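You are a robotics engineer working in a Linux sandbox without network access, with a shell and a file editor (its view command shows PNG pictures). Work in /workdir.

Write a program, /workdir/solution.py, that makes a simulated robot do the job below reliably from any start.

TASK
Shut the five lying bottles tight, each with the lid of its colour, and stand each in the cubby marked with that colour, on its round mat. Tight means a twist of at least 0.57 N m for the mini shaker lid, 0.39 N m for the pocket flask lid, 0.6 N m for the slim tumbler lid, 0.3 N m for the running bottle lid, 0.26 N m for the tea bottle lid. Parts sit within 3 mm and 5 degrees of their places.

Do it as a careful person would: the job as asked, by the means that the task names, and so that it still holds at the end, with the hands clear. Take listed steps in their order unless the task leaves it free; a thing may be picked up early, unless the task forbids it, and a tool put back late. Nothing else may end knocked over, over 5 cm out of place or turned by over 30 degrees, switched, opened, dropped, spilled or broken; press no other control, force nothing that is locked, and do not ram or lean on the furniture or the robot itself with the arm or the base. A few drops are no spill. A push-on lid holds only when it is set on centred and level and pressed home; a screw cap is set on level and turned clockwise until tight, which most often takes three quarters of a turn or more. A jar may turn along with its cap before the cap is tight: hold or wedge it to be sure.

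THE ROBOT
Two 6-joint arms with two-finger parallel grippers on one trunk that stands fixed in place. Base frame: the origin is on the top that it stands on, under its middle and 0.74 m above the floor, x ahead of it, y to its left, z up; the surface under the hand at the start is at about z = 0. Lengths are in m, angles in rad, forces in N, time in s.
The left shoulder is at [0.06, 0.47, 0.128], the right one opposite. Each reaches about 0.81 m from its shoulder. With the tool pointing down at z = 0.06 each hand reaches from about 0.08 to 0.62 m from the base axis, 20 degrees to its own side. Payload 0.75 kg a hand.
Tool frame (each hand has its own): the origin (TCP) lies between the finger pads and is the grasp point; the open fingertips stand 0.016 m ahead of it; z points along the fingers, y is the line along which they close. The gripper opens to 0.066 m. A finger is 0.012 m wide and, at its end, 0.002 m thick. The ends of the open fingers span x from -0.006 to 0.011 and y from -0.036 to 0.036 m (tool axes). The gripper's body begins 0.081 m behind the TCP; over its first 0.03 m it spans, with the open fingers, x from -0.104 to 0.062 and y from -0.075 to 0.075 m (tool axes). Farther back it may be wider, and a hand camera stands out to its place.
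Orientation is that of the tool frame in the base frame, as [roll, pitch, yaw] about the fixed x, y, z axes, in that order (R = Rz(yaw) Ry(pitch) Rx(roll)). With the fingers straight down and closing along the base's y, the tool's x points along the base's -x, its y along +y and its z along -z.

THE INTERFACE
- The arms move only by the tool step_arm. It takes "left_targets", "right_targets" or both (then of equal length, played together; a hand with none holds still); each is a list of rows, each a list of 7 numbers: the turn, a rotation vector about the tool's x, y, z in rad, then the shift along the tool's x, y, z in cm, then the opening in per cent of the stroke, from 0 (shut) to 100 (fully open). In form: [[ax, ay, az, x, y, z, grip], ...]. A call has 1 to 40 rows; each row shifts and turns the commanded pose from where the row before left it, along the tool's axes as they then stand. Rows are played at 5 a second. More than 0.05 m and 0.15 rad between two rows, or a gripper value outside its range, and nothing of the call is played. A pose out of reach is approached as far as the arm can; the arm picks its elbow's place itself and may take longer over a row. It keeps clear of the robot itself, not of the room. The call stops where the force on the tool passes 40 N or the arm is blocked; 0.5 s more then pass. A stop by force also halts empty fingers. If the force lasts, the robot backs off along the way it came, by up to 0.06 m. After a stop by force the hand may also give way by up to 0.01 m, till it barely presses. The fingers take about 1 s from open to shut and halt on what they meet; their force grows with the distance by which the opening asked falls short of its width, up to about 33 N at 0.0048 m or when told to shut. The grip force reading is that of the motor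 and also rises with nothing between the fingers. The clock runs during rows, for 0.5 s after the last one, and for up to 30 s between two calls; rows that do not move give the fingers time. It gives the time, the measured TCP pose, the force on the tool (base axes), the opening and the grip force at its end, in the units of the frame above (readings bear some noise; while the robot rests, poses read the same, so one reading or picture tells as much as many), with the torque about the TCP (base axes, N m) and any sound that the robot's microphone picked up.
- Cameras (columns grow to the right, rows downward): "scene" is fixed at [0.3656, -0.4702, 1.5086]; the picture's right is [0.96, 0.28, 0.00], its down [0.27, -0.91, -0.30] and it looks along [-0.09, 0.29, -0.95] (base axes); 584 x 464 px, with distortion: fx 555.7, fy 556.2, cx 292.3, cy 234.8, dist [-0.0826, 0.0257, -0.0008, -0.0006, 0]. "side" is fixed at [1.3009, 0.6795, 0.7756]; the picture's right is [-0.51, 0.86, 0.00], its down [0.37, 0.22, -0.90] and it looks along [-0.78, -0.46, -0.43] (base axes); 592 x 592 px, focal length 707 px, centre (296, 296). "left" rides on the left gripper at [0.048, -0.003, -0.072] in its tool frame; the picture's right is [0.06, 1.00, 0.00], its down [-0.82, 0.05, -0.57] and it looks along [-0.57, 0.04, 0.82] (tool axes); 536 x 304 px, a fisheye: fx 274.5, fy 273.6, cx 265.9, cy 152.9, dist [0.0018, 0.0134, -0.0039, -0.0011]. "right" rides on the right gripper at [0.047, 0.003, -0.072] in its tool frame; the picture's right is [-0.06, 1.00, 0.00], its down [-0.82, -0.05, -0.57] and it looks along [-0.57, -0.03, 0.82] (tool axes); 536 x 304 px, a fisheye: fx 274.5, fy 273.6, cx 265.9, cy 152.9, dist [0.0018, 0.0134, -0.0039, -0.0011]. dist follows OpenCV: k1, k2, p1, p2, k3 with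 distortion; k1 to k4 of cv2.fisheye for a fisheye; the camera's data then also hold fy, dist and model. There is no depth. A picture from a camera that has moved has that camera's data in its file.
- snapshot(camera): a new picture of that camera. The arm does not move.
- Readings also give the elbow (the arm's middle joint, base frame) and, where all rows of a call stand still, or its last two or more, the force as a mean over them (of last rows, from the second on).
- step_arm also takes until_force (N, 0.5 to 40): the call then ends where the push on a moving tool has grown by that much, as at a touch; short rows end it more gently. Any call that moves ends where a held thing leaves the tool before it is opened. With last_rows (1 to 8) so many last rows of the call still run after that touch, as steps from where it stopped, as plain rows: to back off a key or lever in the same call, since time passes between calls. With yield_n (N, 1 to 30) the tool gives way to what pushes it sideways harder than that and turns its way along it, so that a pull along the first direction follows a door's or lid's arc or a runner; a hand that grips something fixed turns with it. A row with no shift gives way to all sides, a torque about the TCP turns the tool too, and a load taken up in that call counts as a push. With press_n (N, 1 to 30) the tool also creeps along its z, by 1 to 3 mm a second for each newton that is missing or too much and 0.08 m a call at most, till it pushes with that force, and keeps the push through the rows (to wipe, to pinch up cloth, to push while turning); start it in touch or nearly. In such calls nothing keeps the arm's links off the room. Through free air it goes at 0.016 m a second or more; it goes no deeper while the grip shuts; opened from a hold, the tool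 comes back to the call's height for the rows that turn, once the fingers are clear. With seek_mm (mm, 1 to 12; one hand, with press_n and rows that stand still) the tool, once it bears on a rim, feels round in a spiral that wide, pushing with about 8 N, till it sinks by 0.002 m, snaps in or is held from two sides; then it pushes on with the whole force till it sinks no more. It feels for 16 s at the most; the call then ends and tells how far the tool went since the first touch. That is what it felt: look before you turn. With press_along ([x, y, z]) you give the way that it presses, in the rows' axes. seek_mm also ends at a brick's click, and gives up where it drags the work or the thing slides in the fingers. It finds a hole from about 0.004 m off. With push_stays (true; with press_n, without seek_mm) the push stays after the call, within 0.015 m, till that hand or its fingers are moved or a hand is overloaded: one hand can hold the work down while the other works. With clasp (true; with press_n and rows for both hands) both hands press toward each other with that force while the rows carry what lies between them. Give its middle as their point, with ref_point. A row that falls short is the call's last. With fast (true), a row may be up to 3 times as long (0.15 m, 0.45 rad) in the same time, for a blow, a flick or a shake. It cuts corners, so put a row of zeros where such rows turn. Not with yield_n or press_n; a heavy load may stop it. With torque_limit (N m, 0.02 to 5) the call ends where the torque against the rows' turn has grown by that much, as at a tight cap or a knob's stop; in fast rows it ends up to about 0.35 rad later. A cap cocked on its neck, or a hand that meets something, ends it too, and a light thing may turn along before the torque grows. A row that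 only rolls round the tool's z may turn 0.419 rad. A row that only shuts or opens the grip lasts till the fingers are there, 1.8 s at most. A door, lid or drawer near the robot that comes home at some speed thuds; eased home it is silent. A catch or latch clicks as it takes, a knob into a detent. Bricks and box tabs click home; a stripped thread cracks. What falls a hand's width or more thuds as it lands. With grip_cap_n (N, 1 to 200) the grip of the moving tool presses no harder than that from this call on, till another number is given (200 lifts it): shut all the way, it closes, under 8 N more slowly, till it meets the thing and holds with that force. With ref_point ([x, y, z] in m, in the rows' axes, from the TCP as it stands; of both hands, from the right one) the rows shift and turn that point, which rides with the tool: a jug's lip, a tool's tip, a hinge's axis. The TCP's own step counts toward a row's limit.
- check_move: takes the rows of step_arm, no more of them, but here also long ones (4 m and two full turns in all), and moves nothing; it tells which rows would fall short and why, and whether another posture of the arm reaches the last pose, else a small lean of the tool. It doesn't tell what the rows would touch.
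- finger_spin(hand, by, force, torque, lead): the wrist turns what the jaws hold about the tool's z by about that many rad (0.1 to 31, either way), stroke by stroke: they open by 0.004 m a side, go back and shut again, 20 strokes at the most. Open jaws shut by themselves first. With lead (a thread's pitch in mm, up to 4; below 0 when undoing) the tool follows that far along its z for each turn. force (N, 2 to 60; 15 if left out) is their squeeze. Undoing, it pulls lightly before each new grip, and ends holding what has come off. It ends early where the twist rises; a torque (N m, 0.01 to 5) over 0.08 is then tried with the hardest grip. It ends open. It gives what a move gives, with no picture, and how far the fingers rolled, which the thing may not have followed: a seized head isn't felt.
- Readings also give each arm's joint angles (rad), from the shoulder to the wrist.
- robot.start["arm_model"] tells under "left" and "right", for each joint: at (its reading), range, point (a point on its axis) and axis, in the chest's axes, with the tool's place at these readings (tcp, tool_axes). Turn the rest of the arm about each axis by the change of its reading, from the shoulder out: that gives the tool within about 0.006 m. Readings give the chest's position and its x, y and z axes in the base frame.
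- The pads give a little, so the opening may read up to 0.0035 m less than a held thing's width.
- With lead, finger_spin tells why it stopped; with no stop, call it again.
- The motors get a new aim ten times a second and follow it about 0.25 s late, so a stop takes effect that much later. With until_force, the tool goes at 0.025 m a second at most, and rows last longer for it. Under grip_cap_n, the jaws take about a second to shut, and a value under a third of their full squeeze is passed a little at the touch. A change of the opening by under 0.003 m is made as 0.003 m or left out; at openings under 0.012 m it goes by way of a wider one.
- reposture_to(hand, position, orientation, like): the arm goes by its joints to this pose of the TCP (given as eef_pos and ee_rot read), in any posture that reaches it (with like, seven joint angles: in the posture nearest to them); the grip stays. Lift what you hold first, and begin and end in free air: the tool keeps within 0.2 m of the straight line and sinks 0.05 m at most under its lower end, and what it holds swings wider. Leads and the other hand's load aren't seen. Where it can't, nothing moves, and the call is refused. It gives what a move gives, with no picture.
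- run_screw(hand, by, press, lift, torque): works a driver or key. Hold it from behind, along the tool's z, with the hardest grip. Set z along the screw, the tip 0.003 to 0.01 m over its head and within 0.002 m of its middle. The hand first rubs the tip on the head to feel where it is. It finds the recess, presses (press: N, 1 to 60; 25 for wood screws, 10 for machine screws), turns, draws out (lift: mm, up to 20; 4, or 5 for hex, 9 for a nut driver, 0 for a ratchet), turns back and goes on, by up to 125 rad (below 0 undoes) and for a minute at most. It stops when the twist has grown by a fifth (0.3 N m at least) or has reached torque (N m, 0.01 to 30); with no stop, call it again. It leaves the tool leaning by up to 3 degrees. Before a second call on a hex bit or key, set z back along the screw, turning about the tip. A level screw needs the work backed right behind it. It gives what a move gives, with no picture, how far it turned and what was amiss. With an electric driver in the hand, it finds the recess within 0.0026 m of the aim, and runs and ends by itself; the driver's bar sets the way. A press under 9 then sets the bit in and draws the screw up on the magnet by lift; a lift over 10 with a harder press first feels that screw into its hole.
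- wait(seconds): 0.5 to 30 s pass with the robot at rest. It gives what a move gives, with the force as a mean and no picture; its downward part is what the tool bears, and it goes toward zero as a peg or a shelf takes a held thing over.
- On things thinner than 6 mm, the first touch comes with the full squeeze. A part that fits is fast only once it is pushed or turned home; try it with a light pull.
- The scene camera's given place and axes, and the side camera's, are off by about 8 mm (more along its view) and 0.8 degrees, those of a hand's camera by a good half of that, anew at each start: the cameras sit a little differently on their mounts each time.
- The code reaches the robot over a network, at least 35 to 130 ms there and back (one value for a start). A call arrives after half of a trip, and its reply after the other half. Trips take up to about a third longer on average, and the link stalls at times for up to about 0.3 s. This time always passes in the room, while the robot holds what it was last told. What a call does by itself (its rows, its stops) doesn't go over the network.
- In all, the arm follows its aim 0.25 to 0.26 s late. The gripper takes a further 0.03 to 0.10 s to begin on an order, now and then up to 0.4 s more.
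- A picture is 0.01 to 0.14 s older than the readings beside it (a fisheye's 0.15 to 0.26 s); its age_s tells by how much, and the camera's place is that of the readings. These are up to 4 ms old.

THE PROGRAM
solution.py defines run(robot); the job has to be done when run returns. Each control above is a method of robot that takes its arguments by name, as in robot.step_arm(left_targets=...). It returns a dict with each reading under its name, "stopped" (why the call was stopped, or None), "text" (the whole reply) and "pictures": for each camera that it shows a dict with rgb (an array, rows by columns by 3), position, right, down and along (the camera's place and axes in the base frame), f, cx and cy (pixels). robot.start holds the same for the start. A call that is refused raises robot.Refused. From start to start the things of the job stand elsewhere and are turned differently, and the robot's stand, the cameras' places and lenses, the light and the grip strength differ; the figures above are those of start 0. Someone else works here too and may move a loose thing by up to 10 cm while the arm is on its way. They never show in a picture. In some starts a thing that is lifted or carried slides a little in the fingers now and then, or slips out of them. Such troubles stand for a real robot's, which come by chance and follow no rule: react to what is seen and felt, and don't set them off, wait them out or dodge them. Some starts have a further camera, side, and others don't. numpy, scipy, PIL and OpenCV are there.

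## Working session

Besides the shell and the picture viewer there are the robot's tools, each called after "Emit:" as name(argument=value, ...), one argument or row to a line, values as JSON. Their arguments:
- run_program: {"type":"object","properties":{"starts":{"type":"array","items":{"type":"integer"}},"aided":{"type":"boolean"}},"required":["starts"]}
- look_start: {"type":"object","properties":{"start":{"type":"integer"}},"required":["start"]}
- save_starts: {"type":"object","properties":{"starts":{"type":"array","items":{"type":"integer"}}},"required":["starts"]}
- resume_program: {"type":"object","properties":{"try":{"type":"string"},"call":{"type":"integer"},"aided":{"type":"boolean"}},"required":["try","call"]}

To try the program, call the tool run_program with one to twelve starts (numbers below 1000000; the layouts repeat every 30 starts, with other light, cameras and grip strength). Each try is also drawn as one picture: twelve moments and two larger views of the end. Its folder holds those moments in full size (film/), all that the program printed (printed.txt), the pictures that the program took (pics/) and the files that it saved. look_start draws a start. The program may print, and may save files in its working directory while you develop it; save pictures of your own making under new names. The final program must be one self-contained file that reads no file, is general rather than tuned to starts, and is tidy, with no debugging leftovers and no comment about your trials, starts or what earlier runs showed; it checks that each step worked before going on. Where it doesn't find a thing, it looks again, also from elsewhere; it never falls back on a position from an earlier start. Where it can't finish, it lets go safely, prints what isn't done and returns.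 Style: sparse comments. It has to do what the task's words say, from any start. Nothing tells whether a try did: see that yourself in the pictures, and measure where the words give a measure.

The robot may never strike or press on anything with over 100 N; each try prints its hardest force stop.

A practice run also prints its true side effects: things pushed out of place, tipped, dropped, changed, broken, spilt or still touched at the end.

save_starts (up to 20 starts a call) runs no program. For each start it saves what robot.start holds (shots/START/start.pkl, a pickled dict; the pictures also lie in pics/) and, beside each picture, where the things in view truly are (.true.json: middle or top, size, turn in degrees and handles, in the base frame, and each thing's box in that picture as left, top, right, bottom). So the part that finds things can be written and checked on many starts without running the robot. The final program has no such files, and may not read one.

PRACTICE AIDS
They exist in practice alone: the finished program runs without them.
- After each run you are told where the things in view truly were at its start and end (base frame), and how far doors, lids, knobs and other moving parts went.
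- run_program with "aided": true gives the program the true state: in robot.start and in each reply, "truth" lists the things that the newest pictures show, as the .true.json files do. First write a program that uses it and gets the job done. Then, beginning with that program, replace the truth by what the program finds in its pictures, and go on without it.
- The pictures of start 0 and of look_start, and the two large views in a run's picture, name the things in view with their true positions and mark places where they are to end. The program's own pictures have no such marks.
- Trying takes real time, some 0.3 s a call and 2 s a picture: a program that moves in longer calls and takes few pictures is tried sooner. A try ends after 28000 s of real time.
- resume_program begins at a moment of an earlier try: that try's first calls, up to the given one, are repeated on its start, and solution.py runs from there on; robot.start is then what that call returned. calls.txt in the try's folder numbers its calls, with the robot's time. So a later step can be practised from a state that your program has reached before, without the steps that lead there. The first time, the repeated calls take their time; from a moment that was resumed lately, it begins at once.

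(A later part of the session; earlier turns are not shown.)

```bash
cd /workdir && cat src/10_geometry.py src/20_vision.py
```

```text
"""Screws the matching lid onto each of five lying bottles and stands it in the cubby of its colour."""
import itertools

import cv2
import numpy as np
from scipy.ndimage import maximum_filter1d
from scipy.spatial.distance import cdist
from scipy.spatial.transform import Rotation

DEG = np.pi / 180
SIDE = {'left': 1, 'right': -1}
OTHER = {'left': 'right', 'right': 'left'}
X, Y, Z = np.eye(3)


# ---------------------------------------------------------------- geometry

def unit(v):
    return v / np.maximum(np.linalg.norm(v, axis=-1, keepdims=True), 1e-12)


def rotation(vector):
    return Rotation.from_rotvec(vector).as_matrix()


def rotvec(R):
    return Rotation.from_matrix(R).as_rotvec()


def pose(R, p):
    T = np.eye(4)
    T[:3, :3], T[:3, 3] = R, p
    return T


def shift(p):
    return pose(np.eye(3), p)


def turn(axis, angle):
    """Turn about axis 0, 1 or 2; an array of angles gives a stack of poses."""
    i, j = (axis + 1) % 3, (axis + 2) % 3
    T = np.tile(np.eye(4), np.shape(angle) + (1, 1))
    T[..., i, i] = T[..., j, j] = np.cos(angle)
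    T[..., j, i] = np.sin(angle)
    T[..., i, j] = -np.sin(angle)
    return T


def grid(*axes):
    return np.stack(np.meshgrid(*axes, indexing='ij'), -1).reshape(-1, len(axes)).T


def placed(x, y, z, yaw=0.0):
    """Level poses; arrays give a stack of them."""
    x, y, z, yaw = np.broadcast_arrays(x, y, z, yaw)
    T = turn(2, yaw)
    T[..., :3, 3] = np.stack([x, y, z], -1)
    return T


def inverse(T):
    return pose(T[:3, :3].T, -T[:3, :3].T @ T[:3, 3])


def apply(T, points):
    moved = np.asarray(points) @ np.swapaxes(T[..., :3, :3], -1, -2)
    return moved + (T[..., None, :3, 3] if np.ndim(points) > 1 else T[..., :3, 3])


def between(A, B, share):
    R = A[:3, :3] @ rotation(share * rotvec(A[:3, :3].T @ B[:3, :3]))
    return pose(R, A[:3, 3] + share * (B[:3, 3] - A[:3, 3]))


def apart(A, B):
    return np.linalg.norm(B[:3, 3] - A[:3, 3]), np.linalg.norm(rotvec(A[:3, :3].T @ B[:3, :3]))


def bearing(v):
    return np.arctan2(v[1], v[0])


def level(heading):
    return turn(2, heading)[..., :3, 0]


def twirled(T, toward):
    """T turned about its own z till its x points as nearly toward as it can."""
    local = toward @ T[:3, :3]
    return T @ turn(2, np.arctan2(local[..., 1], local[..., 0]))


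def angle_between(a, b):
    return np.arccos(np.clip(unit(a) @ unit(b), -1, 1))


def aim(p, yaw, pitch, roll=0.0):
    """Tool pose at p that heads toward yaw and dips by pitch; at roll 0 its camera is underneath."""
    return shift(p) @ turn(2, yaw) @ turn(1, np.pi / 2 + pitch) @ turn(2, roll)


# ---------------------------------------------------------------- kinematics

UPPER_ARM = np.array([0.05955, 0, 0.3])
FOREARM, HAND, OPEN = 0.3, 0.1997, 0.066
JOINT_AXIS = (2, 1, 1, 2, 1, 2)
LOW = np.array([-3.054, -1.815, 0.035, -3.054, 0.25, -3.054])  # the wrist keeps to one side of straight
HIGH = np.array([3.054, 1.221, 3.106, 3.054, 2.199, 3.054])
LINKS = [shift(p) for p in ([0, 0, 0], [0, 0, 0], UPPER_ARM, [0, 0, 0], [0, 0, FOREARM], [0, 0, HAND])]


def shoulder(side):
    return np.array([0.06, 0.47 * SIDE[side], 0.128])


def joint_signs(side):
    return np.where(np.equal(JOINT_AXIS, 2), -SIDE[side], 1)


def link_frames(side, q):
    """Frames of the six links, the tool last, for one posture or a stack of them."""
    q = np.asarray(q) * joint_signs(side)
    T, frames = shift(shoulder(side)), []
    for j in range(6):
        T = T @ LINKS[j] @ turn(JOINT_AXIS[j], q[..., j])
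        frames.append(T)
    return np.stack(frames, -3)


def forward(side, q):
    return link_frames(side, q)[..., 5, :, :]


def joint_screws(side, q):
    """One column a joint: the turn that it gives and the speed of the point at the base origin."""
    F = link_frames(side, q)
    axes = F[range(6), :3, JOINT_AXIS] * joint_signs(side)[:, None]
    return np.c_[axes, np.cross(F[:, :3, 3], axes)].T


def solve_joints(side, T):
    """Elbow-up joint angles for a tool pose or a stack of them; NaN where it is out of reach."""
    wrist = T[..., :3, 3] - HAND * T[..., :3, 2] - shoulder(side)
    heading = np.arctan2(wrist[..., 1], wrist[..., 0])
    span, upper = np.linalg.norm(wrist, axis=-1), np.linalg.norm(UPPER_ARM)
    crank = np.arctan2(UPPER_ARM[0], UPPER_ARM[2])
    with np.errstate(invalid='ignore'):
        lift = (np.arccos(wrist[..., 2] / span) - crank
                - np.arccos((upper ** 2 + span ** 2 - FOREARM ** 2) / (2 * upper * span)))
        bend = crank + np.arccos((span ** 2 - upper ** 2 - FOREARM ** 2) / (2 * upper * FOREARM))
    M = np.swapaxes(turn(2, heading) @ turn(1, lift + bend), -1, -2) @ T
    q = [heading, lift, bend, np.arctan2(M[..., 1, 2], M[..., 0, 2]),
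         np.arccos(np.clip(M[..., 2, 2], -1, 1)), np.arctan2(M[..., 2, 1], -M[..., 2, 0])]
    return np.stack(q, -1) * joint_signs(side)


def read_pose(reading, side):
    return pose(Rotation.from_euler('xyz', reading[side + '_ee_rot']).as_matrix(), reading[side + '_eef_pos'])


def read_joints(reading, side):
    """Joint angles, sharpened by the tool pose, which is read more finely."""
    q = np.delete(np.array(reading[side + '_joint angles'], float), 2)
    T, F, S = read_pose(reading, side), forward(side, q), joint_screws(side, q)
    J = np.r_[S[:3] / 7e-4, (S[3:] + np.cross(S[:3].T, F[:3, 3]).T) / 1e-4, np.eye(6) / 1e-3]
    miss = np.r_[rotvec(T[:3, :3] @ F[:3, :3].T) / 7e-4, (T[:3, 3] - F[:3, 3]) / 1e-4, np.zeros(6)]
    return q + np.linalg.lstsq(J, miss, rcond=None)[0]


# ---------------------------------------------------------------- pictures

# hue and its half range in degrees, least and most chroma, least and most brightness against the table
TINTS = {
    'blue': (241, 25, 0.28, 9, 0.08, 1.1),
    'green': (170, 19, 0.2, 9, 0.06, 9),
    'orange': (52, 16, 0.58, 9, 0.12, 9),
    'pink': (-2, 24, 0.16, 9, 0.08, 9),
    'cream': (78, 24, 0.075, 0.27, 0.36, 9),
    'wood': (61, 22, 0.2, 0.62, 0.05, 0.85),
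}


def band(x, low, high, soft):
    return np.clip(np.minimum(x - low, high - x) / soft + 0.5, 0, 1)


def colourfulness(rgb):
    """Hue and chroma as one complex number."""
    log = np.log(np.maximum(rgb, 0) + 0.03)
    return log[..., 0] - log[..., 1] + 1j * ((log[..., 0] + log[..., 1]) / 2 - log[..., 2])


def likeness(rgb, tint, faded=False):
    """How much white-balanced colours look like a tint, from 0 to 1; sheen fades a colour."""
    colour = colourfulness(rgb)
    chroma, bright = np.abs(colour), rgb.max(-1)
    if tint == 'black':
        return band(bright, -1, 0.36, 0.1) * band(chroma * (bright + 0.03), -1, 0.042, 0.02)
    if tint == 'grey':
        return band(bright, 0.5, 9, 0.1) * band(chroma, -1, 0.06, 0.03)
    hue, spread, c0, c1, v0, v1 = TINTS[tint]
    off = (np.angle(colour) / DEG - hue + 180) % 360 - 180
    c0 = max(c0 / 2, 0.075) if faded else c0
    least = np.maximum(c0, 0.8 - 0.65 * bright) if tint == 'orange' else c0  # wood in the shade comes near it
    return band(off, -spread, spread, 10) * band(chroma, least, c1, min(c0 / 2, 0.15)) * band(bright, v0, v1, v0 / 2)


class View:
    """A picture with its lens; points are given in the camera's frame."""

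    def __init__(self, picture, white=None):
        self.rgb, self.f = picture['rgb'], picture['f']
        self.K = np.array([[self.f, 0, picture['cx']], [0, picture.get('fy', self.f), picture['cy']], [0, 0, 1]])
        self.dist = np.array(picture.get('dist', np.zeros(5)), float)
        self.fisheye = picture.get('model') == 'fisheye'
        u, _, v = np.linalg.svd(np.array([picture['right'], picture['down'], picture['along']]).T)
        self.stated = pose(u @ v, picture['position'])
        self.white = self.table_grey() if white is None else white
        self.image = (self.rgb / self.white).astype(np.float32)

    def table_grey(self):
        spots = np.mgrid[0.28:0.46:0.01, -0.5:0.5:0.01, 0:1].reshape(3, -1).T
        px = self.project(apply(inverse(self.stated), spots))
        px = px[self.inside(px)].round().astype(int)
        colours = self.rgb[px[:, 1], px[:, 0]].astype(float)
        least = colours.min(1)
        return np.median(colours[least > 0.6 * np.percentile(least, 80)], 0)

    def inside(self, px):
        return ((px >= 1) & (px <= np.array(self.rgb.shape[1::-1]) - 2)).all(-1)

    def project(self, points):
        k, xy, z = self.dist, points[..., :2], points[..., 2:]
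        if self.fisheye:
            theta = np.arctan2(np.linalg.norm(xy, axis=-1, keepdims=True), z)
            xy = unit(xy) * np.where(theta < 1.5, theta * np.polyval([*k[3::-1], 1], theta ** 2), 9)
        else:
            xy = np.clip(xy / np.maximum(z, 1e-3), -2, 2)
            r2 = (xy ** 2).sum(-1, keepdims=True)
            xy = xy * (np.polyval([k[4], k[1], k[0], 1], r2) + 2 * (xy @ k[[3, 2]])[..., None]) + r2 * k[[3, 2]]
        return xy * np.diag(self.K)[:2] + self.K[:2, 2]

    def rays(self, px):
        lens = cv2.fisheye if self.fisheye else cv2
        xy = lens.undistortPoints(np.asarray(px, float).reshape(-1, 1, 2), self.K, self.dist)[:, 0]
        return unit(np.c_[xy, np.ones(len(xy))])

    def across(self, points, normals, offsets):
        """Colours at pixel offsets along the normals of points, and whether they lie in the picture."""
        px = self.project(unit(points)[:, None] + np.asarray(offsets)[:, None] / self.f * normals[:, None])
        px = px.astype(np.float32)
        return cv2.remap(self.image, px[..., 0], px[..., 1], cv2.INTER_LINEAR), self.inside(px)

    def edges(self, points, normals, tint, reach, rim=0.0):
        """How many pixels the border of a tint lies outside each point, and how sure that is.
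        Seen at a glancing angle, a rim that many pixels wide may mirror the room and show no tint."""
        offsets = np.arange(-reach - 3 - rim, reach + 3.1, 0.5)
        colours, seen = self.across(points, normals, offsets)
        count = len(offsets) - 12

        def mean(first, last):
            return sum(colours[:, k:k + count] for k in range(first, last)) / (last - first)

        inner, outer = mean(0, 4), mean(9, 13)
        sure = tinted = likeness(inner, tint, tint != 'wood')
        if tint != 'black':
            sure = sure * band(np.abs(colourfulness(outer) / (colourfulness(inner) + 1e-6) - 1), 0.35, np.inf, 0.2)
        if rim > 1:
            behind = maximum_filter1d(tinted, 2 * int(rim) + 1, origin=int(rim), mode='nearest')
            sure = np.maximum(sure, behind * band(np.abs(np.log((inner + 0.03) / (outer + 0.03))).max(-1), 0.2, 9, 0.1))
        sure = sure * (1 - likeness(outer, tint)) * (seen[:, :count] & seen[:, 12:] & (offsets[6:-6] >= -reach))
        step = inner - outer
        # against the table, shadows blur the step in brightness, so lean on the step in colour
        shade = {'black': 0, 'cream': 0.85}.get(tint, 0.5) * (outer.mean(-1, keepdims=True) > 0.45)
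        contrast = step - shade * step.mean(-1, keepdims=True)
        full = np.maximum((step * contrast).sum(-1), 1e-4)
        sharp = ((mean(4, 6) - mean(7, 9)) * contrast).sum(-1) / full
        score = sure * sharp.clip(0, 1) * np.linalg.norm(contrast, axis=-1) ** 0.5
        i = np.arange(len(points))
        j = np.argmax(score * np.exp(-0.7 * (offsets[6:-6] / reach) ** 2), 1)
        near = colours[i[:, None], j[:, None] + np.arange(3, 10)] - outer[i, j, None]
        covered = ((near * contrast[i, j, None]).sum(-1) / full[i, j, None]).clip(-0.15, 1.15)
        sure = sure[i, j] * (sharp[i, j] > 0.3)
        if tint != 'black':
            sure = sure * (1 - likeness(outer[i, j], 'black'))
        return offsets[j + 6] + (covered.sum(1) - 3.5) / 2, sure


# ---------------------------------------------------------------- shapes
# outline(eye, f) lists (tint, points, outward normals) of the colour borders seen from eye

def outward(points, tangents, away, eye):
    normals = unit(np.cross(tangents, points - eye))
    return normals * np.sign((normals * away).sum(1))[:, None]


class Solid:
    """A body of revolution about z. Profile rows: radius, height, 1 if coloured up to the next row."""

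    def __init__(self, tint, profile):
        self.tint, self.profile = tint, np.array(profile, float)
        self.radius, self.height = self.profile[:, :2].max(0)
        self.middle = Z * self.height / 2
        wide = self.profile[:-1, 2] * np.diff(self.profile[:, 1]) > 0.011
        self.painted = np.array([self.profile[:-1][wide, 1].min(), self.profile[1:][wide, 1].max()])

    def end_for_end(self, T):
        """The pose that has the coloured part in the same place, but the other way round."""
        return T @ shift(Z * (self.painted.sum() + 0.003)) @ turn(1, np.pi)

    def hit(self, eye, rays):
        """For each ray: whether it first meets a coloured face, and how far off it meets any."""
        depth, coloured = np.full(len(rays), np.inf), np.zeros(len(rays))
        for (r0, h0, colour), (r1, h1, _) in zip(self.profile, self.profile[1:]):
            with np.errstate(all='ignore'):
                if h0 == h1:
                    t = (h0 - eye[2]) / rays[:, 2]
                    r = np.linalg.norm(eye[:2] + t[:, None] * rays[:, :2], axis=1)
                    meets = [(t, (r - r0) * (r - r1) <= 0)]
                else:
                    k = (r1 - r0) / (h1 - h0)
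                    r = r0 + k * (eye[2] - h0)
                    a = (rays ** 2) @ [1, 1, -k * k]
                    b = rays @ [eye[0], eye[1], -r * k]
                    root = np.sqrt(b * b - a * (eye[:2] @ eye[:2] - r * r))
                    meets = [(t, np.abs(eye[2] + t * rays[:, 2] - (h0 + h1) / 2) <= abs(h1 - h0) / 2)
                             for t in ((-b - root) / a, (-b + root) / a)]
                for t, on_face in meets:
                    first = on_face & (t > 0) & (t < depth)
                    depth[first], coloured[first] = t[first], colour
        return coloured, depth

    def depth(self, eye, rays):
        near = np.linalg.norm(np.cross(self.middle - eye, rays), axis=1) < np.hypot(self.radius, self.height / 2)
        depth = np.full(len(rays), np.inf)
        if near.any():
            depth[near] = self.hit(eye, rays[near])[1]
        return depth

    def blends(self, eye, rays, tint):
        """Which rays meet something of this tint, against which no border of that tint would show."""
        return np.isfinite(self.depth(eye, rays)) if tint == self.tint else False

    def girth(self, height):
        return 2 * np.interp(height, self.profile[1:-1, 1], self.profile[1:-1, 0])

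    def filling(self):
        """Points well inside the coloured part."""
        low, high = self.painted + [0.004, -0.004]
        h, a = grid(np.linspace(low, high, 2 + int((high - low) / 0.02)), np.arange(8) * np.pi / 4)
        r = 0.375 * self.girth(h)
        return np.c_[r * np.cos(a), r * np.sin(a), h]

    def outline(self, eye, f):
        step = 5 * np.linalg.norm(eye - self.middle) / f
        points, tangents = [], []
        for (r0, h0, colour), (r1, h1, _) in zip(self.profile, self.profile[1:]):
            if r0 > 0:
                a = np.linspace(0, 2 * np.pi, int(np.clip(2 * np.pi * r0 / step, 24, 90)), endpoint=False) + 0.01
                points.append(np.c_[r0 * np.cos(a), r0 * np.sin(a), h0 + 0 * a])
                tangents.append(np.c_[-np.sin(a), np.cos(a), 0 * a])
            if h0 == h1 or not colour:
                continue
            graze = (r0 + (r1 - r0) / (h1 - h0) * (eye[2] - h0)) / max(np.hypot(*eye[:2]), 1e-9)
            if abs(graze) < 1:
                count = int(np.clip(abs(h1 - h0) / step, 1, 40))
                for a in np.arctan2(eye[1], eye[0]) + np.array([1, -1]) * np.arccos(graze):
                    radial = np.array([np.cos(a), np.sin(a), 0])
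                    run = (r1 - r0) * radial + (h1 - h0) * Z
                    points.append(r0 * radial + h0 * Z + (np.arange(count)[:, None] + 0.5) / count * run)
                    tangents.append(np.tile(run, (count, 1)))
        points = np.vstack(points)
        rays = unit(points - eye)
        normals = unit(np.cross(np.vstack(tangents), rays))
        probes = np.vstack([rays + px / f * normals for px in (-2.5, -0.01, 0.01, 2.5)])
        a, b, c, d = self.hit(eye, probes)[0].reshape(4, -1)
        border = (a == b) & (b != c) & (c == d)
        return [(self.tint, points[border], (normals * (b - c)[:, None])[border])]

    def distance(self, points):
        d = np.stack([np.hypot(points[..., 0], points[..., 1]) - self.radius,
                      np.abs(points[..., 2] - self.height / 2) - self.height / 2], -1)
        return np.linalg.norm(d.clip(0), axis=-1) + d.max(-1).clip(max=0)

    def spheres(self):
        r = min(self.radius, self.height / 2)
        core = [(0, 0, h, r) for h in np.linspace(r, self.height - r, int(self.height / r))]
        rims = [((self.radius - 0.005) * np.cos(a), (self.radius - 0.005) * np.sin(a), h, 0.005)
                for a in np.arange(8) * np.pi / 4 for h in (0.005, self.height - 0.005)]
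        return np.array(core + rims)


class Fingers:
    """The straight edges of the two fingers in the tool's frame."""
    CORNERS = np.array([[8.7, 0.2, 17.3], [-1.1, -0.2, 16.3], [-25.7, 6.7, -50], [18.7, 24.6, -35]]) / 1000
    middle = np.zeros(3)

    def __init__(self, width):
        self.width = width

    def outline(self, eye, f):
        found = []
        for mirror in (1, -1):
            P = (self.CORNERS + Y * self.width / 2) * [1, mirror, 1]
            for i, j, count in ((0, 1, 8), (1, 2, 20), (0, 3, 20)):
                points = np.linspace(P[i], P[j], count + 5)[2:-3]
                found.append((points, outward(points, P[j] - P[i], points - P.mean(0), eye)))
        return [('black', *map(np.vstack, zip(*found)))]


class Balls:
    """Spheres round an arm, as something that hides things."""
    T, tint = np.eye(4), 'black'

    def __init__(self, centres, radii):
        self.centres, self.radii, self.shape = centres, radii, self

    def depth(self, eye, rays):
        along = rays @ (self.centres - eye).T
        beyond = ((self.centres - eye) ** 2).sum(1) - self.radii ** 2
        with np.errstate(invalid='ignore'):
            t = along - np.sqrt(along ** 2 - beyond)
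        return np.where(t > 0.02, t, np.inf).min(1)

    def blends(self, eye, rays, tint):
        return False


class Rack:
    """The row of cubbies; its origin is on the table under the middle mat, x out of the openings."""
    PITCH, MAT, FLOOR, TOP, BOARD = 0.12785, 0.038, 0.012, 0.234, 0.012
    BACK, FRONT, LIP, HALF = -0.0565, 0.0355, 0.048, 0.3255
    TAG_HALF, TAG_DEPTH = 0.035, 0.0327
    middle, tint = np.zeros(3), 'wood'

    def __init__(self, order):
        self.order = order
        walls = [((self.BACK, y - self.BOARD / 2, 0), (self.FRONT, y + self.BOARD / 2, self.TOP))
                 for y in (np.arange(6) - 2.5) * self.PITCH]
        self.boxes = np.array(walls + [
            ((self.BACK, -self.HALF, 0), (self.LIP, self.HALF, self.FLOOR)),
            ((self.BACK, -self.HALF, self.TOP - self.BOARD), (self.FRONT, self.HALF, self.TOP)),
            ((self.BACK, -self.HALF, 0), (self.BACK + self.BOARD, self.HALF, self.TOP))])

    def mat(self, tint):
        return np.array([0, (self.order.index(tint) - 2) * self.PITCH, self.FLOOR])

    def floor(self, points):
        x, y = points[..., 0], points[..., 1]
        return self.FLOOR * ((self.BACK < x) & (x < self.LIP) & (np.abs(y) < self.HALF))

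    def depth(self, eye, rays):
        with np.errstate(all='ignore'):
            t = (self.boxes - eye) / rays[:, None, None]
        enter, leave = t.min(2).max(-1), t.max(2).min(-1)
        return np.where((enter < leave) & (enter > 0), enter, np.inf).min(1)

    def blends(self, eye, rays, tint):
        if tint not in self.order:
            return False
        mat = self.mat(tint)
        floor = eye + rays * (mat[2] - eye[2]) / np.minimum(rays[:, 2:], -1e-6)
        return np.linalg.norm(floor - mat, axis=1) < self.MAT + 0.004

    def outline(self, eye, f):
        found = []
        a = np.arange(40) * np.pi / 20
        ring = np.c_[np.cos(a), np.sin(a), 0 * a]
        k = np.linspace(-0.8, 0.8, 6)
        tag = np.r_[np.c_[0 * k - 1, k, 0 * k], np.c_[k, 0 * k + 1, 0 * k], np.c_[k, 0 * k - 1, 0 * k]]
        for tint in self.order:
            points = self.mat(tint) + self.MAT * ring
            free = np.all([self.depth(eye, unit(p - eye)) > np.linalg.norm(p - eye, axis=1) - 0.003
                           for p in (points, points + 0.005 * ring)], 0)
            found.append((tint, points[free], outward(points, np.cross(Z, ring), ring, eye)[free]))
            if eye[2] > self.TOP + 0.05:
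                centre = [self.FRONT - self.TAG_DEPTH / 2, self.mat(tint)[1], self.TOP]
                points, away = centre + tag * [self.TAG_DEPTH / 2, self.TAG_HALF, 0], np.trunc(tag)
                found.append((tint, points, outward(points, np.cross(Z, away), away, eye)))
        lines = [((x, -self.HALF, z), (x, self.HALF, z), 40) for x, z in (
            (self.LIP, 0), (self.LIP, self.FLOOR), (self.BACK, 0), (self.BACK, self.TOP), (self.FRONT, self.TOP))]
        for y in (-self.HALF, self.HALF):
            lines += [((self.BACK, y, z), (self.FRONT, y, z), 8) for z in (0, self.TOP)]
            lines += [((x, y, 0), (x, y, self.TOP), 8) for x in (self.BACK, self.FRONT)]
        points = np.vstack([np.linspace(p, q, n + 2)[1:-1] for p, q, n in lines])
        rays = unit(points - eye)
        normals = unit(np.cross(np.vstack([np.tile(np.subtract(q, p), (n, 1)) for p, q, n in lines]), rays))
        b, c = (np.isfinite(self.depth(eye, rays + px / f * normals)) for px in (-0.4, 0.4))
        return found + [('wood', points[b != c], (normals * (1.0 * b - c)[:, None])[b != c])]

    def distance(self, points):
        d = np.abs(points[..., None, :] - self.boxes.mean(1)) - np.ptp(self.boxes, axis=1) / 2
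        return (np.linalg.norm(d.clip(0), axis=-1) + d.max(-1).clip(max=0)).min(-1)


class Model:
    """Sizes of one bottle and its lid, given in mm, and the twist that shuts it."""
    NECK, FOOT, BEVEL = 0.0206, 0.0078, 0.001
    lead, travel = 0.004 / (2 * np.pi), 0.006  # how far the lid sinks in a radian, and in all

    def __init__(self, name, tint, twist, steel, bottle, lid):
        self.name, self.tint, self.twist, self.steel = name, tint, twist, steel
        r, neck, length, slope = np.array(bottle) / 1000
        lid_r, self.skirt, boss_r, boss_h, cover = np.array(lid) / 1000
        self.neck, self.seat = neck, length - cover
        bare = 0 if steel else 1
        foot = [(0, 0, 0), (r, 0, 0), (r, self.FOOT, 1)] if steel else [(0, 0, 1), (r, 0, 1)]
        body = foot + [(r, length - self.NECK - slope, 1), (neck, length - self.NECK, bare)]
        boss = [(boss_r, self.skirt, bare), (boss_r, self.skirt + boss_h, bare)] if boss_r else []
        lid = [(lid_r, 0, 1), (lid_r, self.skirt - self.BEVEL, 1), (lid_r - self.BEVEL, self.skirt, 1),
               *boss, (0, self.skirt + boss_h, 1)]
        self.bottle = Solid(tint, body + [(neck, length, bare), (0, length, bare)])
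        self.lid = Solid(tint, [(0, 0, 1)] + lid)
        self.shut = Solid(tint, body + [(neck, self.seat, 1)] + [(a, h + self.seat, c) for a, h, c in lid])


# bottle: radius, neck radius, length, shoulder height
# lid: radius, height, radius and height of the boss on its top, depth of the neck in it when shut
MODELS = {m.tint: m for m in (
    Model('mini shaker', 'pink', 0.57, False, (27.5, 23.2, 145, 2), (28.2, 23.3, 0, 0, 16)),
    Model('pocket flask', 'blue', 0.39, True, (23.65, 19.3, 158.3, 3.3), (23.6, 31.6, 12.45, 0.9, 16)),
    Model('slim tumbler', 'cream', 0.6, True, (27.2, 23.3, 135.5, 3.4), (27.4, 25.5, 0, 0, 16)),
    Model('running bottle', 'green', 0.3, False, (26.5, 17.2, 158, 13.7), (21.6, 25.7, 7.5, 9, 16)),
    Model('tea bottle', 'orange', 0.26, True, (25.6, 20.75, 150.1, 3.5), (25.05, 27.8, 14, 0.7, 16)))}
```

```bash
cd /workdir && cat src/30_world.py src/40_motion.py
```

```text
# ---------------------------------------------------------------- estimate of the scene

def about(point):
    """Maps a twist about the base origin to the same twist about point."""
    M = np.eye(6)
    M[3:, :3] = np.cross(point, np.eye(3))
    return M


class Belief:
    """Mean and covariance of all that is estimated."""

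    def __init__(self):
        self.x, self.P = np.zeros(0), np.zeros((0, 0))

    def add(self, sigma):
        slots = len(self.x) + np.arange(len(sigma))
        self.x, self.P = np.pad(self.x, (0, len(sigma))), np.pad(self.P, (0, len(sigma)))
        self.loosen(slots, sigma)
        return slots

    def copy(self):
        return self.x.copy(), self.P.copy()

    def restore(self, copy):
        self.x, self.P = (a.copy() for a in copy)

    def loosen(self, slots, sigma, keep=1.0):
        keep = np.broadcast_to(keep, len(slots))
        self.x[slots] *= keep
        self.P[slots] *= keep[:, None]
        self.P[:, slots] *= keep
        self.P[slots, slots] += np.square(sigma)

    def learn(self, J, miss, sigma, gate=np.inf):
        """Takes in a measurement, unless it lies more than gate deviations off."""
        trust = np.linalg.inv(J @ self.P @ J.T + np.eye(len(J)) * np.square(sigma))
        if miss @ trust @ miss < gate ** 2:
            gain = self.P @ J.T @ trust
            self.x, self.P = self.x + gain @ miss, self.P - gain @ J @ self.P


class Frame:
    """An uncertain pose, fixed in the room or riding on a parent; sigma lists three turns, then three shifts."""

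    def __init__(self, belief, T, sigma, parent=None, shape=None):
        self.belief, self.slots, self.shape = belief, belief.add(np.zeros(6)), shape
        self.put(T, sigma, parent)

    def put(self, T, sigma, parent=None, pivot=None):
        self.rest, self.parent, self.pivot = T, parent, T[:3, 3] if pivot is None else pivot
        self.belief.loosen(self.slots, sigma, 0.0)

    def loosen(self, sigma):
        self.belief.loosen(self.slots, sigma)

    @property
    def local(self):
        x = self.belief.x[self.slots]
        return pose(rotation(x[:3]), self.pivot + x[3:]) @ shift(-self.pivot) @ self.rest

    @property
    def T(self):
        return self.parent.T @ self.local if self.parent else self.local

    def motion(self):
        """The twist of this frame for a change of each estimated number."""
        J = self.parent.motion() if self.parent else np.zeros((6, len(self.belief.x)))
        base = self.parent.T if self.parent else np.eye(4)
        pivot = apply(base, self.pivot + self.belief.x[self.slots[3:]])
        J[:, self.slots] += about(-pivot) @ np.kron(np.eye(2), base[:3, :3])
        return J


def drift(frame, other, point):
    """How a point of a frame moves against another frame for a change of each estimated number."""
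    return (about(point) @ (frame.motion() - other.motion()))[3:]


class Linkage:
    """Where an arm truly is: its readings plus fixed offsets, the play of the gears and a rest that wanders."""
    OFFSET = np.array([0.6, 1, 1, 1.5, 2, 3]) * DEG
    WANDER = np.array([0.12, 0.12, 0.15, 0.15, 0.2, 0.2]) * DEG
    PLAY = np.array([0.17, 0, 0, 0, 0, 0]) * DEG
    PLAY_SIGMA = np.array([0.15, 0.1, 0.1, 0.15, 0.15, 0.2]) * DEG

    def __init__(self, belief, side, reading):
        self.belief, self.side = belief, side
        self.offset, self.wander, self.play = (belief.add(s) for s in (self.OFFSET, self.WANDER, self.PLAY_SIGMA))
        belief.x[self.play] = self.PLAY
        self.read, self.flank = read_joints(reading, side), np.zeros(6)

    def advance(self, postures):
        for q in postures:
            step = q - self.read
            self.flank = np.clip(self.flank + step / (0.3 * DEG), -1, 1)
            keep = np.exp(-np.abs(step) / 0.15 - np.abs(step[:5]).sum() / 0.6)
            self.belief.loosen(self.wander, self.WANDER * np.sqrt(1 - keep ** 2), keep)
            self.read = q

    @property
    def error(self):
        x = self.belief.x
        return x[self.offset] + x[self.wander] - self.flank * x[self.play]

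    @property
    def q(self):
        return self.read + self.error

    @property
    def T(self):
        return forward(self.side, self.q)

    def motion(self):
        J, screws = np.zeros((6, len(self.belief.x))), joint_screws(self.side, self.q)
        J[:, self.offset] = J[:, self.wander] = screws
        J[:, self.play] = -screws * self.flank
        return J


def unhidden(eye, points, scenery, tint=None):
    """Which points nothing hides from eye; given a tint, also with nothing of that tint behind them."""
    free, distance = np.ones(len(points), bool), np.linalg.norm(points - eye, axis=1)
    for T, shape in scenery:
        sight = apply(inverse(T), eye), unit(points - eye) @ T[:3, :3]
        free &= (shape.depth(*sight) > distance - 0.002) & np.logical_not(shape.blends(*sight, tint))
    return free


class Sighting:
    """The colour borders of one thing as measured in one picture."""
    MISFIT = np.array([0.15 * DEG] * 3 + [0.00025] * 3)

    def __init__(self, view, camera, thing, scenery, reach=None):
        belief, Tc, To = thing.belief, camera.T, thing.T
        M, centre = inverse(Tc) @ To, apply(To, thing.shape.middle)
        self.J = about(centre) @ (thing.motion() - camera.motion())
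        scenery = [(other.T, other.shape) for other in scenery if other is not thing]
        parts = []
        for tint, points, normals in thing.shape.outline(inverse(M)[:3, 3], view.f):
            seen = view.inside(view.project(apply(M, points)))
            if seen.any():
                seen[seen] = unhidden(Tc[:3, 3], apply(To, points[seen]), scenery, tint)
            if seen.any():
                parts.append((tint, apply(M, points[seen]), normals[seen] @ M[:3, :3].T))
        self.count = sum(len(p) for _, p, _ in parts)
        if self.count < 6:
            self.count = self.support = self.against = 0
            return
        points, normals = (np.vstack([part[k] for part in parts]) for k in (1, 2))
        zoom = view.f / np.linalg.norm(points, axis=1, keepdims=True)
        pull = normals @ Tc[:3, :3].T * zoom
        self.A = np.c_[np.cross(apply(Tc, points) - centre, pull), pull]
        self.noise = np.hypot(0.5, 0.0003 * np.median(zoom))
        self.least = 8 * np.sqrt(0.5 * self.noise)
        spread = np.sqrt(np.einsum('ij,jk,ik->i', self.A, self.J @ belief.P @ self.J.T, self.A).max())
        self.reach = float(np.clip(3 * spread + 2 if reach is None else reach, self.least, 45))
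        rim, telling = 0, np.ones(self.count)
        if isinstance(thing.shape, Solid):
            rim = 0.3 * np.median(zoom) * thing.shape.radius * (self.reach < 2.5 * self.least)
            if thing.shape.height > 0.1:
                telling = 1.0 * (np.abs(unit(points) @ M[:3, 2]) < 0.87)  # seen end on, a side mirrors the room
        self.miss, self.sure = map(np.concatenate, zip(*[view.edges(p, n, t, self.reach, rim) for t, p, n in parts]))
        inner, _ = view.across(points, normals, [-3])
        self.support = self.sure @ (np.abs(self.miss) < 2.4 * self.noise)
        self.against = telling @ (likeness(inner[:, 0], 'grey') * (self.sure < 0.3)
                                  + self.sure * (np.abs(self.miss) > 3.5 * self.noise))
        self.pixels = view.project(points)

    @property
    def doubtful(self):
        return self.against > 4 + 0.4 * self.support or self.support < 0.35 * self.count - 8

    @property
    def refuted(self):
        return self.against > max(15, 2 * self.support, 0.4 * self.count)

    def information(self, change, scale):
        scale = max(scale, 1.5 * self.noise)
        weight = self.sure / (1 + ((self.miss - self.A @ (self.J @ change)) / scale) ** 2) / (scale / 1.5) ** 2
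        A = np.c_[self.A, self.miss]
        swell = weight @ A  # all borders may be seen too far out or in together
        N = A.T @ (weight[:, None] * A) - np.outer(swell, swell) / (weight.sum() + self.noise ** -2)
        N = np.linalg.solve(np.eye(6) + N[:6, :6] * self.MISFIT ** 2, N[:6])
        return self.J.T @ N[:, :6] @ self.J, self.J.T @ N[:, 6]


def fit(view, camera, things, scenery=()):
    """Moves the belief till the things' outlines match the picture; gives the sightings."""
    belief = camera.belief
    prior, P = belief.x.copy(), belief.P
    sightings = {t: s for t in things for s in [Sighting(view, camera, t, scenery)] if s.count}
    settled = 0
    while sightings and settled < 2:
        settled += all(s.reach < 1.1 * s.least for s in sightings.values())
        change = np.zeros(len(prior))
        for share in (0.5, 0.25, 0.15):
            H, g = map(sum, zip(*[s.information(change, share * s.reach) for s in sightings.values()]))
            P = np.linalg.solve(np.eye(len(prior)) + belief.P @ H, belief.P)
            change = prior + P @ (g + H @ (belief.x - prior)) - belief.x
        belief.x = belief.x + change
        sightings = {t: s for t, old in sightings.items()
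                     for s in [Sighting(view, camera, t, scenery, 0.6 * old.reach)] if s.count}
    belief.P = (P + P.T) / 2
    return sightings


# ---------------------------------------------------------------- clearance and routes

class Trouble(Exception):
    """A step did not go as it should."""


def arm_cover():
    """Spheres round the left arm's links, in mm: link, x, y, z, radius, and the way they slide as the fingers open."""
    rows = []
    for s in (1, -1):
        rows += [(1, 60, 22 * s, 300, 31, 0), (1, 25, 20 * s, 295, 28, 0)]
        rows += [(2, 0, (28 - 22 * t) * s, 200 * t, 23, 0) for t in np.linspace(0.2, 1, 5)]
        rows += [(3, 3, 10 * s, z, 26, 0) for z in (235, 268, 300)] + [(3, 8 * s, -31, z, 16, 0) for z in (212, 230)]
        rows += [(5, x, y * s, -92, 20, 0) for x in (-12, 8) for y in (20, 57)]
        rows += [(5, -97, 10 * s, -111, 17, 0), (5, -75, 10 * s, -119, 16, 0)]
        rows += [(5, x, y * s, z, r, s) for x, y, z, r in (
            (4, 0, 12, 4.5), (4, 2, 3, 6), (2, 4.5, -10, 8), (-7, 10, -27, 9), (9, 10, -27, 9),
            (-14, 14, -48, 12), (15, 14, -48, 12), (0, 16, -66, 17))]
    rows += [(1, 0, 0, z, 26, 0) for z in range(130, 280, 24)]
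    rows += [(4, 0, 0, 35, 32, 0), (5, 0, 0, -140, 30, 0), (5, -8, 0, -105, 33, 0), (5, -48, 0, -118, 16, 0),
             (5, 50, 0, -80, 14, 0), (5, 30, 0, -82, 16, 0)]
    rows = np.array(rows)
    return rows[:, 0].astype(int), rows[:, 1:4] / 1000, rows[:, 4] / 1000, rows[:, 5]


COVER_LINK, COVER_AT, COVER_RADIUS, COVER_SLIDE = arm_cover()


def arm_spheres(side, q, width):
    F = link_frames(side, q)[..., COVER_LINK, :3, :]
    at = (COVER_AT + np.outer(COVER_SLIDE, Y) * width / 2) * [1, SIDE[side], 1]
    return np.einsum('...ij,...j->...i', F[..., :3], at) + F[..., 3], COVER_RADIUS


class Space:
    """How far one arm and its load stay from the table, the rack, the things and the other arm."""
    SPAN, SLACK = 0.67, 0.004  # the fingers are slimmer than their spheres

    def __init__(self, side, width, rack, things, other=None, load=None):
        self.side, self.width, self.other = side, width, other
        self.rack, self.things = (inverse(rack.T), rack.shape), [(inverse(T), *rest) for T, *rest in things]
        self.load = np.zeros((0, 4))
        if load:
            T, shape = load
            self.load = np.c_[apply(T, shape.spheres()[:, :3]), shape.spheres()[:, 3]]

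    def gap(self, postures, landing=False):
        """At a landing the fingers and the load are meant to come near the table or the cubby's floor."""
        postures = np.asarray(postures)
        gaps = np.full(postures.shape[:-1], -1.0)
        valid = ((postures > LOW) & (postures < HIGH)).all(-1)
        q = postures[valid]
        if len(q):
            gaps[valid] = np.concatenate([self.measure(q[k:k + 300], landing) for k in range(0, len(q), 300)])
        return gaps

    def measure(self, q, landing):
        centres, radii = arm_spheres(self.side, q, self.width)
        centres = np.concatenate([centres, apply(forward(self.side, q), self.load[:, :3])], 1)
        radii, carried = np.r_[radii, self.load[:, 3]], np.ones(len(self.load), bool)
        fingers = landing & np.r_[COVER_SLIDE != 0, ~carried]
        raised = centres + Z * 0.03 * (landing & np.r_[COVER_SLIDE != 0, carried] & (centres[..., 2] < 0.06))[..., None]
        near = [raised[..., 2], self.SPAN - np.abs(centres[..., 1]),
                self.rack[1].distance(apply(self.rack[0], raised)) + self.SLACK * fingers]
        near += [shape.distance(apply(T, centres)) + give * fingers for T, shape, give in self.things]
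        foot = np.linalg.norm(centres[..., :2] - shoulder(self.side)[:2], axis=-1) - 0.12
        near.append(np.where(np.r_[COVER_LINK > 2, carried], foot, 1))
        if self.other:
            near.append((cdist(centres.reshape(-1, 3), self.other[0]) - self.other[1]).min(1).reshape(len(q), -1))
        return (np.min(near, 0) - radii).min(1)

    def rating(self, poses, stretch=0.75):
        """The gap at landing poses, less a charge for a stretched arm and for joints near their ends."""
        q = solve_joints(self.side, poses)
        spare = np.minimum(q - LOW, HIGH - q).min(-1)
        charge = 0.25 * (stretch - q[..., 2]).clip(0) ** 2 + 0.1 * (0.12 - spare).clip(0)
        gap = self.gap(q, True)
        return np.minimum(gap, 0.02 + 0.05 * (gap - 0.02)) - np.nan_to_num(charge)


def fill(corners, step=0.03):
    """Postures along the straight joint-space legs between corners."""
    legs = [np.linspace(a, b, 1 + max(1, int(np.ceil((np.abs(b - a) * REACH).max() / step / REACH[0]))))[1:]
            for a, b in zip(corners, corners[1:])]
    return np.vstack([corners[:1]] + legs)


REACH = np.array([0.55, 0.55, 0.45, 0.25, 0.25, 0.12])  # about how far a radian of each joint moves the hand


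def route(space, start, goal, margin=0.025, keep_low=False):
    """A short way between two postures, bent by two random corners where the straight one is not clear."""
    if not followable(np.array([goal, goal])):
        raise Trouble('out of the reach of the %s arm' % space.side)
    ends = space.gap([start, goal])
    rng = np.random.default_rng(0)
    best, least = None, np.inf
    spread = np.array([1, 1, 1, 1.5, 1.2, 1.5])
    corners = np.array([start + (goal - start) / 3, goal + (start - goal) / 3])

    def cost(pair):
        path = fill([start, *pair, goal], 0.04)
        run = np.r_[0, np.cumsum(np.linalg.norm(np.diff(path, axis=0) * REACH, axis=1))]
        wanted = np.minimum(margin, np.minimum(ends[0] + 0.25 * run, ends[1] + 0.25 * (run[-1] - run)) - 0.002)
        short = (wanted - space.gap(path)).clip(0)
        height = forward(space.side, path)[:, 2, 3].mean() * 3 * keep_low
        return run[-1] + height + 30 * short.max() + 5 * short.mean() * len(path) ** 0.5, short.max(), path

    for attempt in range(700):
        scale = rng.choice([0.05, 0.12, 0.3, 0.6])
        pair = corners + (attempt > 0) * scale * spread * rng.normal(size=(2, 6)) * (rng.random((2, 6)) < 0.5)
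        if attempt % 10 == 1:
            pair = np.array([start, goal]) + rng.random() * np.array([0, -0.5, -0.1, 0, 0, 0])
        pair = pair.clip(LOW + 0.02, HIGH - 0.02)
        value, short, path = cost(pair)
        if value < least:
            corners, least, best = pair, value, (short, path)
        if best[0] == 0 and (attempt >= 120 or attempt == 0 and not keep_low):
            break
    if best[0] > margin / 2:
        raise Trouble('no clear way for the %s arm' % space.side)
    return best[1]


def straight(side, A, B):
    distance, angle = apart(A, B)
    shares = np.linspace(0, 1, 2 + int(max(distance / 0.008, angle / 0.04)))
    return solve_joints(side, np.array([between(A, B, share) for share in shares]))


def followable(path):
    return bool(((path > LOW) & (path < HIGH)).all() and np.abs(np.diff(path, axis=0)).max() < 0.4)


# ---------------------------------------------------------------- moving an arm

def yielding(side, q):
    """How far each joint trails its aim through friction, and how far it droops under the arm's weight."""
    weight = np.linalg.norm(link_frames(side, q)[[2, 4, 5], :2, 3] - shoulder(side)[:2], axis=1) @ [7.2, 9.3, 4]
    return np.array([4, 0.5 + 1.35 * weight, 5.5, 3, 2, 4.5]) / 1000, np.array([0, 3.8 * weight, 0, 0, 0, 0]) / 1000


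class Arm:
    FINEST = np.array([0.7, 1.2, 1.5, 2, 2, 3]) / 1000

    def __init__(self, world, side):
        self.world, self.side = world, side
        self.linkage = Linkage(world.belief, side, world.reading)
        self.tool = Frame(world.belief, np.eye(4), [0, 0, 0, 0.0003, 0.0003, 0.0015], self.linkage, Fingers(self.width))
        self.flank, self.opening, self.load = np.zeros(6), 100, None

    @property
    def width(self):
        return self.world.reading[self.side + '_width']

    @property
    def twist(self):
        """The torque against a clockwise roll."""
        return -self.T[:3, 2] @ self.world.reading[self.side + '_ft_torque']

    @property
    def T(self):
        return self.tool.T

    @property
    def q(self):
        return solve_joints(self.side, self.T)

    @property
    def heading(self):
        """Where the side of a downward hand that has no camera points."""
        return bearing(-self.T[:3, 0])

    def spheres(self):
        return arm_spheres(self.side, self.q, self.width)

    def space(self):
        load = self.load and (self.load.local, self.load.shape)
        return self.world.space(self.side, [self.load], self.width, load, True)

    def to_read(self, postures):
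        """What the joints read when the fingers truly are where these postures put them."""
        return solve_joints(self.side, forward(self.side, postures) @ inverse(self.tool.local)) - self.linkage.error

    def call(self, control, passed=(), **arguments):
        reading = self.world.reading = getattr(self.world.robot, control)(**arguments)
        self.linkage.advance([*passed, read_joints(reading, self.side)])
        other = self.world.arms[OTHER[self.side]]
        other.linkage.advance([read_joints(reading, other.side)])
        return reading

    def play(self, postures, rest=1, opening=None, **options):
        """Runs the joints through postures, aiming past them by their friction; gives the reason of a stop.
        Before the fingers take a new opening the aim is eased, lest the arm creep on."""
        q, flank, aims = self.linkage.read, self.flank, []
        for posture in [q, *postures]:
            flank = np.clip(flank + (posture - q) / self.FINEST, -1, 1)
            friction, droop = yielding(self.side, posture)
            aims.append(posture + flank * friction - droop)
            q = posture
        if opening is not None:
            aims.append(q - droop)
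        poses = forward(self.side, np.array(aims))
        steps = [inverse(A) @ B for A, B in zip(poses, poses[1:])]
        rows = [np.r_[rotvec(S[:3, :3]), 100 * S[:3, 3], self.opening].round(6).tolist() for S in steps]
        self.opening = self.opening if opening is None else opening
        rows += [[0] * 6 + [self.opening]] * rest
        stopped = self.call('step_arm', postures[:-1], **{self.side + '_targets': rows}, **options)['stopped']
        aimed = self.linkage.read if stopped or 'press_n' in options else aims[-1]
        self.flank = np.clip((aimed + droop - self.linkage.read) / friction, -1, 1)
        return stopped

    def follow(self, path, speed, **options):
        """Runs along a path of true postures, easing in and out."""
        path = self.to_read(path)
        path += np.linspace(1, 0, len(path))[:, None] * (self.linkage.read - path[0])
        poses = forward(self.side, path)
        moves = np.array([apart(A, B) for A, B in zip(poses, poses[1:])])
        ticks = np.max([moves[:, 0] / (speed / 5), moves[:, 1] / 0.085, np.abs(np.diff(path, axis=0)).max(1) / 0.13], 0)
        clock = np.r_[0, np.cumsum(ticks + 1e-6)]
        count = int(np.ceil(clock[-1] + 1.5))
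        pace = np.minimum(1, np.minimum(np.arange(count) + 1, count - np.arange(count)) / 2.5)
        when = np.cumsum(pace) / pace.sum() * clock[-1]
        postures = np.array([np.interp(when, clock, joint) for joint in path.T]).T
        for part in np.array_split(postures, 1 + count // 39):
            stopped = self.play(part, **options)
            if stopped:
                raise Trouble('the %s arm was stopped: %s' % (self.side, stopped))

    def glide(self, T, speed=0.06, **options):
        path = straight(self.side, self.T, T)
        if not followable(path):
            raise Trouble('the %s arm cannot go straight there' % self.side)
        self.follow(path, speed, **options)

    def travel(self, T, margin=0.025):
        path = route(self.space(), self.q, solve_joints(self.side, T), margin, bool(self.load))
        self.follow(path, 0.13 if self.load else 0.17)

    def withdraw(self):
        """Backs straight out of a tight place, by the way that leaves the most room."""
        back, lengths = -self.T[:3, 2], np.arange(0, 0.1, 0.01)
        flat = back * [1, 1, 0]
        ways = unit(np.array([back, flat, flat + 0.2 * Z, back + Z, Z]))
        poses = placed(*(ways.T[..., None] * lengths)) @ self.T
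        gaps = self.space().gap(solve_joints(self.side, poses))
        merit = 3 * np.minimum.accumulate(gaps, 1) + gaps.clip(max=0.02) - 0.02 * lengths
        way, length = np.unravel_index(merit.argmax(), merit.shape)
        if length:
            self.glide(poses[way, length], 0.04)

    def settle(self, T, within=0.001):
        """Nudges the arm till the tool is at T."""
        for _ in range(5):
            distance, angle = apart(self.T, T)
            if distance < within and angle < 8 * within:
                return
            self.glide(T)

    def grip(self, width):
        self.play([], opening=min(100.0, 100 * float(width) / OPEN))

    def roll(self, angle, step, lead=0.0, **options):
        """Turns the wrist clockwise by steps, sinking by lead for each radian; gives the reason of a stop."""
        angles = np.linspace(0, angle, 2 + int(abs(angle) / step))[1:]
        postures = solve_joints(self.side, forward(self.side, self.linkage.read) @ placed(0, 0, lead * angles, angles))
        if not followable(np.vstack([self.linkage.read, postures])):
            raise Trouble('the %s wrist cannot turn that far' % self.side)
        return self.play(postures, **options)
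```

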